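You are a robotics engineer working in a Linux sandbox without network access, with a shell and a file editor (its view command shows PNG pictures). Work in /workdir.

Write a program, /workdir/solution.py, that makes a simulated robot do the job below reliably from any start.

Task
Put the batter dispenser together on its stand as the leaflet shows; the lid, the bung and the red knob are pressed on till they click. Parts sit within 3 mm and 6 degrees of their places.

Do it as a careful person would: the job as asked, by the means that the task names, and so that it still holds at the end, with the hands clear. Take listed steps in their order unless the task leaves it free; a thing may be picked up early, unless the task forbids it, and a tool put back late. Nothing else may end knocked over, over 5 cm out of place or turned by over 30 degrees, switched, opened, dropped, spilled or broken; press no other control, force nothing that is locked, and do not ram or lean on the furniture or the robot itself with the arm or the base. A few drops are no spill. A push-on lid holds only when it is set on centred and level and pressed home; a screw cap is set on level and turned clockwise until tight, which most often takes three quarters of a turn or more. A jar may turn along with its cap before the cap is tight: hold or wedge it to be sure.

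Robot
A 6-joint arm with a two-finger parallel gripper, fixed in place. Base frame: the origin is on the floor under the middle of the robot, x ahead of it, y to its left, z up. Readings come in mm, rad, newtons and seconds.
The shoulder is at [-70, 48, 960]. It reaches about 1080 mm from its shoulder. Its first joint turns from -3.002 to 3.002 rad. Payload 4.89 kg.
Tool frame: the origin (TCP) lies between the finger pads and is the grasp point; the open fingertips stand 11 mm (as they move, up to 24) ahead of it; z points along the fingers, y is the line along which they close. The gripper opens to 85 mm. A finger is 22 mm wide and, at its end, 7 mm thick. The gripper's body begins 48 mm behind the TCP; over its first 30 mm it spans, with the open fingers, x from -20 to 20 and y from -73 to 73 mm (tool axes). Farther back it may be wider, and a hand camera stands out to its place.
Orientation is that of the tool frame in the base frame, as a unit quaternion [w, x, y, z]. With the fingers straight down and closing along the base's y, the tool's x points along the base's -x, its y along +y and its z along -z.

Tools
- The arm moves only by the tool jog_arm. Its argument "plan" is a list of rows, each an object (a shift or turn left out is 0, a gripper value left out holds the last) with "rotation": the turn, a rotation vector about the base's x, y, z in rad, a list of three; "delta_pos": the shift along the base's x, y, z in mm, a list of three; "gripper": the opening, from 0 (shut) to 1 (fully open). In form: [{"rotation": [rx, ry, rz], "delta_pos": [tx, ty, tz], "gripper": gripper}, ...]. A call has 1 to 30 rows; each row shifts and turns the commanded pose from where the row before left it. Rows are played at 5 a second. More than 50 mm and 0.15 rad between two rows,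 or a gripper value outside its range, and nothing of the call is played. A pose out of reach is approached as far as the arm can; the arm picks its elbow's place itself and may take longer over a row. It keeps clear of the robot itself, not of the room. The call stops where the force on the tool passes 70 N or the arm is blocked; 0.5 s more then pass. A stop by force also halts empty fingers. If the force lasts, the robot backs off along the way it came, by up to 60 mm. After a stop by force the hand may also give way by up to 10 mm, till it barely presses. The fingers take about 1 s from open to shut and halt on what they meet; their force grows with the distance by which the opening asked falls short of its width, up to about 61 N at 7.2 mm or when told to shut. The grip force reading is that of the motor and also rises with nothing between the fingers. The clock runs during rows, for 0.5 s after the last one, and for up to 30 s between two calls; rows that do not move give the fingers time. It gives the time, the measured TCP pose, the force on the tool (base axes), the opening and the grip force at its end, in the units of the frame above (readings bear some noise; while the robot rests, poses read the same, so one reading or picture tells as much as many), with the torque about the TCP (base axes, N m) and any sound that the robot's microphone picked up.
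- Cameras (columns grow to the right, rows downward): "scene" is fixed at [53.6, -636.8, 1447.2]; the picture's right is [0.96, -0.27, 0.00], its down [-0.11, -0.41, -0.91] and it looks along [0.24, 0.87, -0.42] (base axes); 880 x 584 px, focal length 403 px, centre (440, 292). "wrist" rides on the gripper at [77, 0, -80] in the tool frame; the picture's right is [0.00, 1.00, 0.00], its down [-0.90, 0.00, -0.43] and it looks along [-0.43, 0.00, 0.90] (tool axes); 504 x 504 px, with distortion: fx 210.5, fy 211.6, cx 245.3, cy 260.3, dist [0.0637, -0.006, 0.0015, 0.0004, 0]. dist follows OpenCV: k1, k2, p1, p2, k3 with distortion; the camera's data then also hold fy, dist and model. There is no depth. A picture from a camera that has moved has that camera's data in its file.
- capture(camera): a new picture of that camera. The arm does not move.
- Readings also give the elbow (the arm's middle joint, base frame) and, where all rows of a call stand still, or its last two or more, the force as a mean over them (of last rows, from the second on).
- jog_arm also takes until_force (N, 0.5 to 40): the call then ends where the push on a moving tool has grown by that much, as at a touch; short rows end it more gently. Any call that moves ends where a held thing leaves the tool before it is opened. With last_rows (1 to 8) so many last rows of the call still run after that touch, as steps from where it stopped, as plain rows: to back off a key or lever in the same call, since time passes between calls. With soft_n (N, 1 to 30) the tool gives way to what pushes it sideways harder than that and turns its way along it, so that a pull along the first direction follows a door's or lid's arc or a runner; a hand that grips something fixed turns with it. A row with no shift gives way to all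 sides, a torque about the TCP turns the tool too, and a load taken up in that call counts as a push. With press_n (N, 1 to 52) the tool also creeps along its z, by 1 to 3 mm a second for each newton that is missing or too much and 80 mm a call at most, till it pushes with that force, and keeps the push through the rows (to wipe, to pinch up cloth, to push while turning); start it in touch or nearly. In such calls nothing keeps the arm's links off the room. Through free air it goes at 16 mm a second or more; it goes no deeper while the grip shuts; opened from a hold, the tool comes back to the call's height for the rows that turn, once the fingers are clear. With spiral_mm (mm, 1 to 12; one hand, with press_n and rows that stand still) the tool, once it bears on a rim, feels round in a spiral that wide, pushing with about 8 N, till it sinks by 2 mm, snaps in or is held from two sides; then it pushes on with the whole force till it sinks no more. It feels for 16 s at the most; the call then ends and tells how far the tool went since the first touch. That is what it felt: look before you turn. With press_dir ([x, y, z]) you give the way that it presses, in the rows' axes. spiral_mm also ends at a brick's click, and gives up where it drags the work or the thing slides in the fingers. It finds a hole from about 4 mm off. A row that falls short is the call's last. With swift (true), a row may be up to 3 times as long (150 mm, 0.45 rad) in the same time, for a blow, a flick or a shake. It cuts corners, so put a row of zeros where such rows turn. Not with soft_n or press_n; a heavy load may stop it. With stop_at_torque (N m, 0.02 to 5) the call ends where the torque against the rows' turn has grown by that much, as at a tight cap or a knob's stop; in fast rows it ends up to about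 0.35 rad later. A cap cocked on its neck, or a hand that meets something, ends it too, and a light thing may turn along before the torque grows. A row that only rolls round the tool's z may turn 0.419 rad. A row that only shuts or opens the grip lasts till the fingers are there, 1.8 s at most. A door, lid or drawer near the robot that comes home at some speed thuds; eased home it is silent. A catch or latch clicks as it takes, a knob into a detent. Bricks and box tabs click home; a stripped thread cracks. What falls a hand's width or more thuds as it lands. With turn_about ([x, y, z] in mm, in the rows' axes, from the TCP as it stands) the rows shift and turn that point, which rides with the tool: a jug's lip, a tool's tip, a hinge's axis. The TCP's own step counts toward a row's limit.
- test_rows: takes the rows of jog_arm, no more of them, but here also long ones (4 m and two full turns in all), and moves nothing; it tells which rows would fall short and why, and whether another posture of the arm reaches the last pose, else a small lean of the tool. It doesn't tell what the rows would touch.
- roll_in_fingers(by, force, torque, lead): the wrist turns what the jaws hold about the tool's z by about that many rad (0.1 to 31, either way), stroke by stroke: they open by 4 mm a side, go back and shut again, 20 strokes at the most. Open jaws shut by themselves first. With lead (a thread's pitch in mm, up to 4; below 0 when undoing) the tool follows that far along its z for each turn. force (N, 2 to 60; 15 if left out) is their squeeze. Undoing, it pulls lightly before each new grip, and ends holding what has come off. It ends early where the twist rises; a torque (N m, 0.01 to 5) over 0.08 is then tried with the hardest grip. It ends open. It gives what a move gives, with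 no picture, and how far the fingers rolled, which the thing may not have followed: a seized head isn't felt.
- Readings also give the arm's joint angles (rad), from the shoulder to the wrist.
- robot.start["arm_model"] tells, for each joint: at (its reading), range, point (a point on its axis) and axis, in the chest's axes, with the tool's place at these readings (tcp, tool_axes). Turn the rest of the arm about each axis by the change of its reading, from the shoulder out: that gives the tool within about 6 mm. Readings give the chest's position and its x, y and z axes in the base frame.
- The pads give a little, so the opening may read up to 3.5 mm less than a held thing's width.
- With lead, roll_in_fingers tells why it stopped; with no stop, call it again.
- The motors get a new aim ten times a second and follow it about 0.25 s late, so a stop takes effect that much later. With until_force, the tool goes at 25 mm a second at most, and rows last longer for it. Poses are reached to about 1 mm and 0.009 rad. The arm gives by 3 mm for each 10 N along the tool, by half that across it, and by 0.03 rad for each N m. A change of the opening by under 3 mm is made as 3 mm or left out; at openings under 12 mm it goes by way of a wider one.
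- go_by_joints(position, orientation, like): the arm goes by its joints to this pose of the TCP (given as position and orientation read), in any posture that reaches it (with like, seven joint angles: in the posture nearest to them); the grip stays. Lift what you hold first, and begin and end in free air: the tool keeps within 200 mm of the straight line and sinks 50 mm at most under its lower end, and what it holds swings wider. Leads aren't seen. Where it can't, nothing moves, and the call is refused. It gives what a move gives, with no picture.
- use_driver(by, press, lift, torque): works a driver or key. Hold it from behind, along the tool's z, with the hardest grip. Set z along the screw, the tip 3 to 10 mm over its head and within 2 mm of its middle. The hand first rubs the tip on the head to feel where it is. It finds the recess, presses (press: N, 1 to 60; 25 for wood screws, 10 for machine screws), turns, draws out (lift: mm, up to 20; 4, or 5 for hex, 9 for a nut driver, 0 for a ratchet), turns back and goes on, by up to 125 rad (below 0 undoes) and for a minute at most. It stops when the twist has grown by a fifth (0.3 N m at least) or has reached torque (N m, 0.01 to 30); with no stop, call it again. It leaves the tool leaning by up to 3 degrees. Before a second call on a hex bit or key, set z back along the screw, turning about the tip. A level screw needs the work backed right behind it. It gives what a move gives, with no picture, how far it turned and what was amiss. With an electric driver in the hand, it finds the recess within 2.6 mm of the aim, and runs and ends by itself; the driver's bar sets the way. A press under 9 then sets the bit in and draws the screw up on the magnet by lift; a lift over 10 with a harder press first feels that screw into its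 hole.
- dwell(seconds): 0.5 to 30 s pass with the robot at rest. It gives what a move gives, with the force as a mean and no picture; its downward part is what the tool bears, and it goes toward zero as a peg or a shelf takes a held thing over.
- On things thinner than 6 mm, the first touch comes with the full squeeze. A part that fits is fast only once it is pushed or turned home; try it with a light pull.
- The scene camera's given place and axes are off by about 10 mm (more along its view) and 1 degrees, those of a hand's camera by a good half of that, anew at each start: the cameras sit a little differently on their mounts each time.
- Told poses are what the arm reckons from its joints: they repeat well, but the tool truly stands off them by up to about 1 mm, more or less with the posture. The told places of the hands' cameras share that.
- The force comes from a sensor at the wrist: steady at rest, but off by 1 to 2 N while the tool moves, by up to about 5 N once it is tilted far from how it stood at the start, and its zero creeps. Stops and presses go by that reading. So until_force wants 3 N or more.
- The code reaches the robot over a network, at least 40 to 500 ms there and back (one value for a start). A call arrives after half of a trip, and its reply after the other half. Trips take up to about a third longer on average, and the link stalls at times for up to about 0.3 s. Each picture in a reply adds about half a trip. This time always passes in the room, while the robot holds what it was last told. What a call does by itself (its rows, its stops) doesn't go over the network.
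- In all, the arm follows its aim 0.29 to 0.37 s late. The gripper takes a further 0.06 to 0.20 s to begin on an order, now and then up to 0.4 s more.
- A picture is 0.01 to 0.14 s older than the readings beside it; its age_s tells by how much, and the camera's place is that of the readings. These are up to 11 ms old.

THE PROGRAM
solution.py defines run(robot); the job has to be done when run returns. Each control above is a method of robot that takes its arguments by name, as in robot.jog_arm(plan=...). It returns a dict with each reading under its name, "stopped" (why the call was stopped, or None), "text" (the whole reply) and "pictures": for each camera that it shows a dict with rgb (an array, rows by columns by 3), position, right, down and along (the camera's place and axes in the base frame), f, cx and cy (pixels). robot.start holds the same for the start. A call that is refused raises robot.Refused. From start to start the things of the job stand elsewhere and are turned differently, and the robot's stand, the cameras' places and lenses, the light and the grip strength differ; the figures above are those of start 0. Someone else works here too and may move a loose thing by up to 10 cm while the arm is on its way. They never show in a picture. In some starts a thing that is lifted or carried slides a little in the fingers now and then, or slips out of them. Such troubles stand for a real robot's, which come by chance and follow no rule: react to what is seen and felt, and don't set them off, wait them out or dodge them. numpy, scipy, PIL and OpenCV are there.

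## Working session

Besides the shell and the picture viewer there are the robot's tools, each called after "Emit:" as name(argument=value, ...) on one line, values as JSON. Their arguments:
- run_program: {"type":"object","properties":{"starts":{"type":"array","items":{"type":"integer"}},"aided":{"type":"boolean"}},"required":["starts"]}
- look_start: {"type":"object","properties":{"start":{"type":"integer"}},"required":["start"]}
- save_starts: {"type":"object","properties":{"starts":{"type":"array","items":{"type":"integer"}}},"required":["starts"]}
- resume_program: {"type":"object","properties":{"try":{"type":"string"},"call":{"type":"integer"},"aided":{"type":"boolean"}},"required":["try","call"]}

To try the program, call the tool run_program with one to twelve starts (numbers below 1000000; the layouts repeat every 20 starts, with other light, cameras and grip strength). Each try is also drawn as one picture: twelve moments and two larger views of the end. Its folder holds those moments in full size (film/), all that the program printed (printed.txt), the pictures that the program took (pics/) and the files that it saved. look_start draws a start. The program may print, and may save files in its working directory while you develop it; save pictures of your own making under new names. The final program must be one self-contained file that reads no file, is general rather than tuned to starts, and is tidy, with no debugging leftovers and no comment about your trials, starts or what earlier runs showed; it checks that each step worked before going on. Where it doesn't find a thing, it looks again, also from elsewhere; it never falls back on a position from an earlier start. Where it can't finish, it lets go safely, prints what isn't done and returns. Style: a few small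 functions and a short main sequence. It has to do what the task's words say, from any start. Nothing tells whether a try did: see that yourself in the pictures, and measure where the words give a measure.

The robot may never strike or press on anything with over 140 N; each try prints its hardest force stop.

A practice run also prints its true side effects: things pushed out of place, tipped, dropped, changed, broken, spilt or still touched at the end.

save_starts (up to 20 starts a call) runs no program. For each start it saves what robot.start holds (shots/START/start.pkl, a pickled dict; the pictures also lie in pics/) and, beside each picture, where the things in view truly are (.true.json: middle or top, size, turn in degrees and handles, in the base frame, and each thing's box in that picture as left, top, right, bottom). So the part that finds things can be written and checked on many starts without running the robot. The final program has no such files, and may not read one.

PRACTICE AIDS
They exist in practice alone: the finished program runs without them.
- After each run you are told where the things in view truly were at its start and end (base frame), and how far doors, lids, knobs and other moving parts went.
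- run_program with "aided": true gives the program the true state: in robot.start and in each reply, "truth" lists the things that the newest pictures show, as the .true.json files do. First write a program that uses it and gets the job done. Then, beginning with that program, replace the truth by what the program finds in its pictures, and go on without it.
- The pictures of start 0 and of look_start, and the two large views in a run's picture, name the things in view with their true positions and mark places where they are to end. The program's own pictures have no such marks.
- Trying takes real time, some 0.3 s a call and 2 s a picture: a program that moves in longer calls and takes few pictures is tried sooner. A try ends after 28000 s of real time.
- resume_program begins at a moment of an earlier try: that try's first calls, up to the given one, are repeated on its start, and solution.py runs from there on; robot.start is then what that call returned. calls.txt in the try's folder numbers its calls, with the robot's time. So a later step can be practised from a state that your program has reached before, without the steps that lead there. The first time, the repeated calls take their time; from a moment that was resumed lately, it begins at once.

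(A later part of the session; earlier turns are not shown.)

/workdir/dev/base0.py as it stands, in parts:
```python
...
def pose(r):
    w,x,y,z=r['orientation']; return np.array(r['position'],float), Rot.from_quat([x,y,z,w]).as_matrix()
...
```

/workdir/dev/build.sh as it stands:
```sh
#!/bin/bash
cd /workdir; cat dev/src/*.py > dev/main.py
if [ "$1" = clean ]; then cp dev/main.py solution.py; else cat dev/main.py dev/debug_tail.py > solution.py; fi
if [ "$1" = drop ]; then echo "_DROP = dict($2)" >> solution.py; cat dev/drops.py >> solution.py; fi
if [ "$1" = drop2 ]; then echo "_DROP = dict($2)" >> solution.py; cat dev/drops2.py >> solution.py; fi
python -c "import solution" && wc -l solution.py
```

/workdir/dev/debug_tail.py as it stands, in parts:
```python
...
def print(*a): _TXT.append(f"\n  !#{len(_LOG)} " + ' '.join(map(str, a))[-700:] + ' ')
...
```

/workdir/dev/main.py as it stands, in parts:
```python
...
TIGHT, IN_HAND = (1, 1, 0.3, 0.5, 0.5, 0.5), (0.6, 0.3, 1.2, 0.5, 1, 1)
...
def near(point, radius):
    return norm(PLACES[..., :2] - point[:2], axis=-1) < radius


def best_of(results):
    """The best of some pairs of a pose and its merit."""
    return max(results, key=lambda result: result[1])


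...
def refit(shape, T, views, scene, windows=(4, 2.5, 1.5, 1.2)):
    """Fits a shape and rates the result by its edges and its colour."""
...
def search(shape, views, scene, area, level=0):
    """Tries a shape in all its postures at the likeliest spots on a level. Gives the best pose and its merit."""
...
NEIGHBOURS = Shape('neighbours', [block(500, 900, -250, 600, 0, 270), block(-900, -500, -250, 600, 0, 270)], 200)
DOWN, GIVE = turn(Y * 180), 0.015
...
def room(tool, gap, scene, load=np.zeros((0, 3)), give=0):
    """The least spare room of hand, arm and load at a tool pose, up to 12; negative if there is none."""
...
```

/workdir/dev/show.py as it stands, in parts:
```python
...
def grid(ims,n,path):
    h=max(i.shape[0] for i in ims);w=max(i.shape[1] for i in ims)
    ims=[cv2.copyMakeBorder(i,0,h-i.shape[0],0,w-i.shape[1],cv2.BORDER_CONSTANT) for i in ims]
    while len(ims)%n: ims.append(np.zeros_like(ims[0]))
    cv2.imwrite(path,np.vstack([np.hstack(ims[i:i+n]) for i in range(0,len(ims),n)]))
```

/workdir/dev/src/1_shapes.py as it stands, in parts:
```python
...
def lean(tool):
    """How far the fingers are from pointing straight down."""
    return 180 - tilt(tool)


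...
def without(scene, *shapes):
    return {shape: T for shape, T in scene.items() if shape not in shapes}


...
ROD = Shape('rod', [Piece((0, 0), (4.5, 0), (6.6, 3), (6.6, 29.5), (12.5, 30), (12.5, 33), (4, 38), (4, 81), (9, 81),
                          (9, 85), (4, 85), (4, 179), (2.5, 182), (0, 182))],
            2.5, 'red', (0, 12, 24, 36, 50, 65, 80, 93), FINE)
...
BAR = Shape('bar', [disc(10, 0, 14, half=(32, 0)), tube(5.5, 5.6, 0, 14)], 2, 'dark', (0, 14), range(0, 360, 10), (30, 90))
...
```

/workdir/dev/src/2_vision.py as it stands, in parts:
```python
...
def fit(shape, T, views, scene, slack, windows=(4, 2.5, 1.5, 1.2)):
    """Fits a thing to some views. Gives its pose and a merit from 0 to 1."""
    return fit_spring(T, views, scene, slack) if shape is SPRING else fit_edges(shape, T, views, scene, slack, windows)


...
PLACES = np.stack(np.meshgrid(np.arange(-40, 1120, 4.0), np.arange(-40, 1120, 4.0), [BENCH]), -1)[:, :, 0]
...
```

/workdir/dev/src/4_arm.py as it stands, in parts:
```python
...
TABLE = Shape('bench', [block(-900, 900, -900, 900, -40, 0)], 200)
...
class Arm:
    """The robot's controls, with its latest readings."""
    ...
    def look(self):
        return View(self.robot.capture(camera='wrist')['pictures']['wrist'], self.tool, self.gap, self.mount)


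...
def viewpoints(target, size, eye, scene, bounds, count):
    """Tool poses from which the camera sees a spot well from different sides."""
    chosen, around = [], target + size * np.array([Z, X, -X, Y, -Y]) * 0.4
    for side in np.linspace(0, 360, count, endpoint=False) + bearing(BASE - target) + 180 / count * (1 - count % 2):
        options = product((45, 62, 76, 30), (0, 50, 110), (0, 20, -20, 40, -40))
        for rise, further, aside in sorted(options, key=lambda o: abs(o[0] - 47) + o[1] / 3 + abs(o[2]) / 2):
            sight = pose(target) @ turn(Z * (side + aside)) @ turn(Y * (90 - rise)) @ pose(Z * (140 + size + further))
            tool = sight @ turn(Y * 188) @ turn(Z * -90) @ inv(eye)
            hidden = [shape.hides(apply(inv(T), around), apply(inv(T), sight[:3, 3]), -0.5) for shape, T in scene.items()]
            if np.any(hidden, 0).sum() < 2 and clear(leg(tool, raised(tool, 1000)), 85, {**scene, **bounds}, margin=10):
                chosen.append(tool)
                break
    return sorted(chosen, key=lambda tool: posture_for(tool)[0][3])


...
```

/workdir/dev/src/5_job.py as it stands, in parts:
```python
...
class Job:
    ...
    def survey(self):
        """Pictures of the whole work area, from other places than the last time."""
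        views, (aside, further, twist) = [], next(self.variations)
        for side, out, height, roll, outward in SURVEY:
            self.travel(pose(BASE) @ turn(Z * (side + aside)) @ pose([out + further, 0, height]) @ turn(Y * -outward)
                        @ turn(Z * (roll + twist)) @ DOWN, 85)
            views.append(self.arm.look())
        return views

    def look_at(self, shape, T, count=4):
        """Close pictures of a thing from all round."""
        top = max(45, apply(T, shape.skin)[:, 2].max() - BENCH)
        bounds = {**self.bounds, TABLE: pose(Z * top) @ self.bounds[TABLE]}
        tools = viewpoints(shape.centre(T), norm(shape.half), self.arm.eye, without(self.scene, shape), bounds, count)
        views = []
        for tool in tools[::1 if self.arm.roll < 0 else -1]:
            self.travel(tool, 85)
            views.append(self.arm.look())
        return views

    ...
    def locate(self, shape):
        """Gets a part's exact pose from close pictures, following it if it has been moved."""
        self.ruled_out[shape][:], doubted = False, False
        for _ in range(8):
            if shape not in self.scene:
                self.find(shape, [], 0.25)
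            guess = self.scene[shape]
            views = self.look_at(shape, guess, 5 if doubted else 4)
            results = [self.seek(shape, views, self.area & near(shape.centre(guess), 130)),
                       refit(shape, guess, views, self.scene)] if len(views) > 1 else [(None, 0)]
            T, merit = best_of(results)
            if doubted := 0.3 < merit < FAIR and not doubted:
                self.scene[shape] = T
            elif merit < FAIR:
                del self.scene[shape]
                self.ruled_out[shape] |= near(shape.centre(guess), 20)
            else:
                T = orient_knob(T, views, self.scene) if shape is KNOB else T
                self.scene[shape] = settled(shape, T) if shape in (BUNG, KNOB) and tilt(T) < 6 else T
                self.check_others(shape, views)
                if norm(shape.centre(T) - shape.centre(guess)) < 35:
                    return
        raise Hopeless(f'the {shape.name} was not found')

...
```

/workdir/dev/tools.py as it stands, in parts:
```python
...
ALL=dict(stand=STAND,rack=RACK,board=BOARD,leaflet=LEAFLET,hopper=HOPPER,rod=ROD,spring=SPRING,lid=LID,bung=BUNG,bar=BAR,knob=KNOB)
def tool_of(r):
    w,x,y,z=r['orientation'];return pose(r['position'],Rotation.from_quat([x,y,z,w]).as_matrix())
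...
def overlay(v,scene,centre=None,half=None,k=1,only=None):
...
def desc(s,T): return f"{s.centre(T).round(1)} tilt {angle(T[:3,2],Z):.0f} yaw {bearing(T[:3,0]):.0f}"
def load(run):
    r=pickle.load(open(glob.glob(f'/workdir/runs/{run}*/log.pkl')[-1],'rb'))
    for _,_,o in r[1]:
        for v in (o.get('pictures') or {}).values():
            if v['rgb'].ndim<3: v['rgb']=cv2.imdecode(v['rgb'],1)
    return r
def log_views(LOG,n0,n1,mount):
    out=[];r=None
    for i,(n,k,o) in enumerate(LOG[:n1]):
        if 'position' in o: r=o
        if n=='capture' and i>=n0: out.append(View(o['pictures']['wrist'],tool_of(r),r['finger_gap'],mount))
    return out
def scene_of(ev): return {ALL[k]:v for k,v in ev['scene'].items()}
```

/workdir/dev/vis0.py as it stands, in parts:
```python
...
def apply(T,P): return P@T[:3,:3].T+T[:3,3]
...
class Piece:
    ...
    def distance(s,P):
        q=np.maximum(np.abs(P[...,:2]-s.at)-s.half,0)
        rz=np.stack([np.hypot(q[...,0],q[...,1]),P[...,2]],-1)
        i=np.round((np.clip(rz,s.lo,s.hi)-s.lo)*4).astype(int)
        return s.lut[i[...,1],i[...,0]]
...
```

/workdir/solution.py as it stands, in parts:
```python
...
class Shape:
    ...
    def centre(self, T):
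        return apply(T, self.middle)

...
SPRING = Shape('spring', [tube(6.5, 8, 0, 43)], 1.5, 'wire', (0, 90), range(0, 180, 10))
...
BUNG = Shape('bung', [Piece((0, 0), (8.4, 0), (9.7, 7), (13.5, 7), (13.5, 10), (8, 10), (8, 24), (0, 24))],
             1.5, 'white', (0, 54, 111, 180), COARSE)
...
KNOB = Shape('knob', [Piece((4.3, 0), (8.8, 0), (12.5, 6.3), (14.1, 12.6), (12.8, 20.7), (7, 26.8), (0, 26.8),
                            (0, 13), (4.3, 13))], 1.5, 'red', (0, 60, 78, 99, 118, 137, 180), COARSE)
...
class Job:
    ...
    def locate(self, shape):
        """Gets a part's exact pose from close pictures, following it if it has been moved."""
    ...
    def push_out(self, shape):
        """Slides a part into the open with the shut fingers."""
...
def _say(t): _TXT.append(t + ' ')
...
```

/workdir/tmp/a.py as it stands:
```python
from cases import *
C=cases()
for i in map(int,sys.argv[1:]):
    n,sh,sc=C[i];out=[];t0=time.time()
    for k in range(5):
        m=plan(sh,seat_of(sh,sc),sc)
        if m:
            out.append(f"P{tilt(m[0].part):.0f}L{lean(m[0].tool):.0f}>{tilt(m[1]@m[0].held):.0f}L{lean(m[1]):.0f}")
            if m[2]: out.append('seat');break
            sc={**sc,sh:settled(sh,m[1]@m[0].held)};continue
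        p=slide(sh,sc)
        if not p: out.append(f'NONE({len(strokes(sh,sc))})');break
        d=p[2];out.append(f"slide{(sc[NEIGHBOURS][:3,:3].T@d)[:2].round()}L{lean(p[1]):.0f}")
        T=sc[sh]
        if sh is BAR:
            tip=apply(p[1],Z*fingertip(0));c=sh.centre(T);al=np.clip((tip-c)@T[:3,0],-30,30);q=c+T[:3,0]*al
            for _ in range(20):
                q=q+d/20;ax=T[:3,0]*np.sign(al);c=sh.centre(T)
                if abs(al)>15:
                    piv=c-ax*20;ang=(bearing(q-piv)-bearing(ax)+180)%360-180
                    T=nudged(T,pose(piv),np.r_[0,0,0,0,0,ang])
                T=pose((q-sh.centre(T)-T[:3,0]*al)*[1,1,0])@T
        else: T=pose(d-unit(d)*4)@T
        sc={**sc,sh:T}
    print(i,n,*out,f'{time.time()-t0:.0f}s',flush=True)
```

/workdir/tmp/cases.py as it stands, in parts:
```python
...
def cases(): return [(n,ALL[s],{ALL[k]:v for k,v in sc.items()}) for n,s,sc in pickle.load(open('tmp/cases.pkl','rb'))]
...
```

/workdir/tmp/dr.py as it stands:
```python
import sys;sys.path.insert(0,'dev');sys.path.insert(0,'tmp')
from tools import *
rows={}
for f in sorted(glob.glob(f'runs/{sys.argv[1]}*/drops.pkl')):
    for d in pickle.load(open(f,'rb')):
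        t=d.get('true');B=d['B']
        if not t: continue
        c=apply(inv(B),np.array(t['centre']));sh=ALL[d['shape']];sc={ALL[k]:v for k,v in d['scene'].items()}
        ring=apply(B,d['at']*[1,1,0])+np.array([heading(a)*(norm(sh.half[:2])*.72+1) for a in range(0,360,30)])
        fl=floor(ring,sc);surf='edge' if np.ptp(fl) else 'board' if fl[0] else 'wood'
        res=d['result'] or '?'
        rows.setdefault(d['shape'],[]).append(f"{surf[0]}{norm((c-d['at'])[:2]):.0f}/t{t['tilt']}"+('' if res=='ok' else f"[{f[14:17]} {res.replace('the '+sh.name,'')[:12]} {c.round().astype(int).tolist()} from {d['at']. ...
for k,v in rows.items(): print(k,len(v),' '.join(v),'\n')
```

Emit:
run_program(starts=[218,219,220,221,222,223], aided=true)

```text
start 218: the program ran to its end; ended at 1020 s after 362 calls; force stops 0; side effects: none; picture: runs/031_start218/film.png
truly, at the start (base frame, mm): dispenser stand middle [576.0, 534.0, 815.0], turned -143.0 degrees; batter hopper middle [425.0, 720.0, 814.0], turned -44.0 degrees; valve rod middle [378.0, 592.0, 834.0], turned -44.0 degrees; valve spring middle [738.0, 272.0, 764.0], turned 23.0 degrees; lifting bar middle [252.0, 680.0, 750.0], turned 160.0 degrees; hopper lid middle [732.0, 426.0, 759.0], turned 114.0 degrees; filler bung middle [631.0, 291.0, 755.0], turned -63.0 degrees; red rod knob middle [829.0, 351.0, 756.0], turned -129.0 degrees
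truly, at the end (base frame, mm): dispenser stand middle [576.0, 534.0, 815.0], turned -143.0 degrees; batter hopper middle [568.0, 543.0, 866.0], turned 140.0 degrees; valve rod middle [568.0, 543.0, 894.0], turned 14.0 degrees; lifting bar middle [418.0, 731.0, 750.0], turned 159.0 degrees; grey prep board middle [403.0, 679.0, 789.0], turned -43.0 degrees; leaflet middle [728.0, 734.0, 868.0], turned -53.0 degrees
!#362 The dispenser is put together.

start 219: the program ran to its end; ended at 936 s after 331 calls; force stops 0; side effects: none; picture: runs/031_start219/film.png
truly, at the start (base frame, mm): dispenser stand middle [638.0, 592.0, 815.0], turned -47.0 degrees; batter hopper middle [482.0, 752.0, 814.0], turned -48.0 degrees; valve rod middle [426.0, 628.0, 834.0], turned -48.0 degrees; valve spring middle [792.0, 254.0, 743.0], turned -127.0 degrees; lifting bar middle [339.0, 667.0, 750.0], turned -12.0 degrees; hopper lid middle [831.0, 357.0, 759.0], turned 117.0 degrees; filler bung middle [622.0, 346.0, 755.0], turned -11.0 degrees; red rod knob middle [687.0, 294.0, 756.0], turned -101.0 degrees; grey prep board middle [448.0, 715.0, 789.0], turned -48.0 degrees
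truly, at the end (base frame, mm): dispenser stand middle [638.0, 592.0, 815.0], turned -47.0 degrees; batter hopper middle [630.0, 584.0, 866.0], turned -79.0 degrees; valve rod middle [630.0, 584.0, 893.0], turned 146.0 degrees; valve spring middle [792.0, 254.0, 743.0], turned -127.0 degrees; lifting bar middle [629.0, 726.0, 742.0], turned 76.0 degrees; hopper lid middle [831.0, 357.0, 759.0], turned 117.0 degrees; filler bung middle [622.0, 346.0, 755.0], turned -11.0 degrees; red rod knob middle [687.0, 294.0, 756.0], turned -101.0 degrees; leaflet middle [758.0, 803.0, 868.0], turned -52.0 degrees; grey prep board middle [448.0, 716.0, 789.0], turned -48.0 degrees
!#331 The dispenser is put together.

start 220: the program ran to its end; ended at 600 s after 224 calls; force stops 0; side effects: none; picture: runs/031_start220/film.png
truly, at the start (base frame, mm): dispenser stand middle [633.0, 533.0, 815.0], turned -40.0 degrees; batter hopper middle [269.0, 617.0, 800.0], turned 134.0 degrees; valve rod middle [414.0, 556.0, 834.0], turned -46.0 degrees; valve spring middle [626.0, 321.0, 764.0], turned 150.0 degrees; lifting bar middle [377.0, 539.0, 750.0], turned -48.0 degrees; hopper lid middle [853.0, 331.0, 759.0], turned -180.0 degrees; filler bung middle [736.0, 489.0, 747.0], turned -132.0 degrees; red rod knob middle [709.0, 404.0, 756.0], turned -162.0 degrees
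truly, at the end (base frame, mm): dispenser stand middle [633.0, 533.0, 815.0], turned -40.0 degrees; batter hopper middle [625.0, 524.0, 866.0], turned 11.0 degrees; valve rod middle [625.0, 524.0, 894.0], turned 179.0 degrees; valve spring middle [626.0, 321.0, 764.0], turned 150.0 degrees; lifting bar middle [726.0, 226.0, 750.0], turned -41.0 degrees; hopper lid middle [853.0, 331.0, 759.0], turned -180.0 degrees; filler bung middle [736.0, 489.0, 747.0], turned -132.0 degrees; red rod knob middle [709.0, 404.0, 756.0], turned -162.0 degrees; grey prep board middle [759.0, 343.0, 749.0], turned -51.0 degrees
!#224 The dispenser is put together.

start 221: the program ran to its end; ended at 1042 s after 398 calls; force stops 0; side effects: none; picture: runs/031_start221/film.png
truly, at the start (base frame, mm): dispenser stand middle [465.0, 618.0, 815.0], turned -38.0 degrees; batter hopper middle [262.0, 781.0, 814.0], turned -38.0 degrees; valve rod middle [230.0, 648.0, 834.0], turned -38.0 degrees; valve spring middle [534.0, 484.0, 764.0], turned 42.0 degrees; lifting bar middle [240.0, 579.0, 749.0], turned -118.0 degrees; hopper lid middle [683.0, 432.0, 759.0], turned 1.0 degrees; filler bung middle [457.0, 333.0, 747.0], turned 16.0 degrees; red rod knob middle [593.0, 339.0, 756.0], turned 74.0 degrees; grey prep board middle [586.0, 437.0, 749.0], turned -49.0 degrees
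truly, at the end (base frame, mm): dispenser stand middle [465.0, 618.0, 815.0], turned -38.0 degrees; batter hopper middle [459.0, 609.0, 866.0], turned -154.0 degrees; valve rod middle [459.0, 609.0, 894.0], turned -145.0 degrees; valve spring middle [534.0, 484.0, 764.0], turned 42.0 degrees; lifting bar middle [119.0, 701.0, 750.0], turned 93.0 degrees; hopper lid middle [683.0, 432.0, 759.0], turned 1.0 degrees; filler bung middle [457.0, 333.0, 747.0], turned 16.0 degrees; red rod knob middle [593.0, 339.0, 756.0], turned 74.0 degrees; grey prep board middle [236.0, 738.0, 789.0], turned -38.0 degrees
!#398 The dispenser is put together.

start 222: the program ran to its end; ended at 1108 s after 389 calls; force stops 0; side effects: none; picture: runs/031_start222/film.png
truly, at the start (base frame, mm): dispenser stand middle [447.0, 551.0, 815.0], turned -45.0 degrees; batter hopper middle [245.0, 710.0, 814.0], turned -30.0 degrees; valve rod middle [230.0, 574.0, 834.0], turned -30.0 degrees; valve spring middle [534.0, 185.0, 743.0], turned 152.0 degrees; lifting bar middle [148.0, 592.0, 750.0], turned 27.0 degrees; hopper lid middle [647.0, 380.0, 759.0], turned 116.0 degrees; filler bung middle [497.0, 387.0, 755.0], turned -89.0 degrees; red rod knob middle [522.0, 500.0, 749.0], turned 133.0 degrees; grey prep board middle [224.0, 664.0, 789.0], turned -30.0 degrees
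truly, at the end (base frame, mm): dispenser stand middle [447.0, 551.0, 815.0], turned -45.0 degrees; batter hopper middle [438.0, 543.0, 866.0], turned 82.0 degrees; valve rod middle [438.0, 543.0, 894.0], turned -176.0 degrees; valve spring middle [534.0, 185.0, 743.0], turned 152.0 degrees; lifting bar middle [544.0, 289.0, 750.0], turned -91.0 degrees; hopper lid middle [647.0, 380.0, 759.0], turned 116.0 degrees; filler bung middle [497.0, 387.0, 755.0], turned -89.0 degrees; red rod knob middle [522.0, 500.0, 749.0], turned 133.0 degrees; grey prep board middle [573.0, 358.0, 749.0], turned -46.0 degrees
!#389 The dispenser is put together.

start 223: the program ran to its end; ended at 1618 s after 519 calls; force stops 0; side effects: none; picture: runs/031_start223/film.png
truly, at the start (base frame, mm): dispenser stand middle [581.0, 535.0, 815.0], turned 121.0 degrees; batter hopper middle [429.0, 711.0, 814.0], turned -42.0 degrees; valve rod middle [387.0, 581.0, 834.0], turned -42.0 degrees; valve spring middle [619.0, 266.0, 764.0], turned -5.0 degrees; lifting bar middle [379.0, 642.0, 750.0], turned -41.0 degrees; hopper lid middle [781.0, 319.0, 759.0], turned 100.0 degrees; filler bung middle [686.0, 250.0, 755.0], turned -49.0 degrees; red rod knob middle [592.0, 334.0, 756.0], turned -76.0 degrees
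truly, at the end (base frame, mm): dispenser stand middle [581.0, 535.0, 815.0], turned 121.0 degrees; batter hopper middle [590.0, 541.0, 866.0], turned 157.0 degrees; lifting bar middle [280.0, 643.0, 750.0], turned 86.0 degrees; grey prep board middle [399.0, 671.0, 789.0], turned -42.0 degrees
!#519 The dispenser is put together.
```

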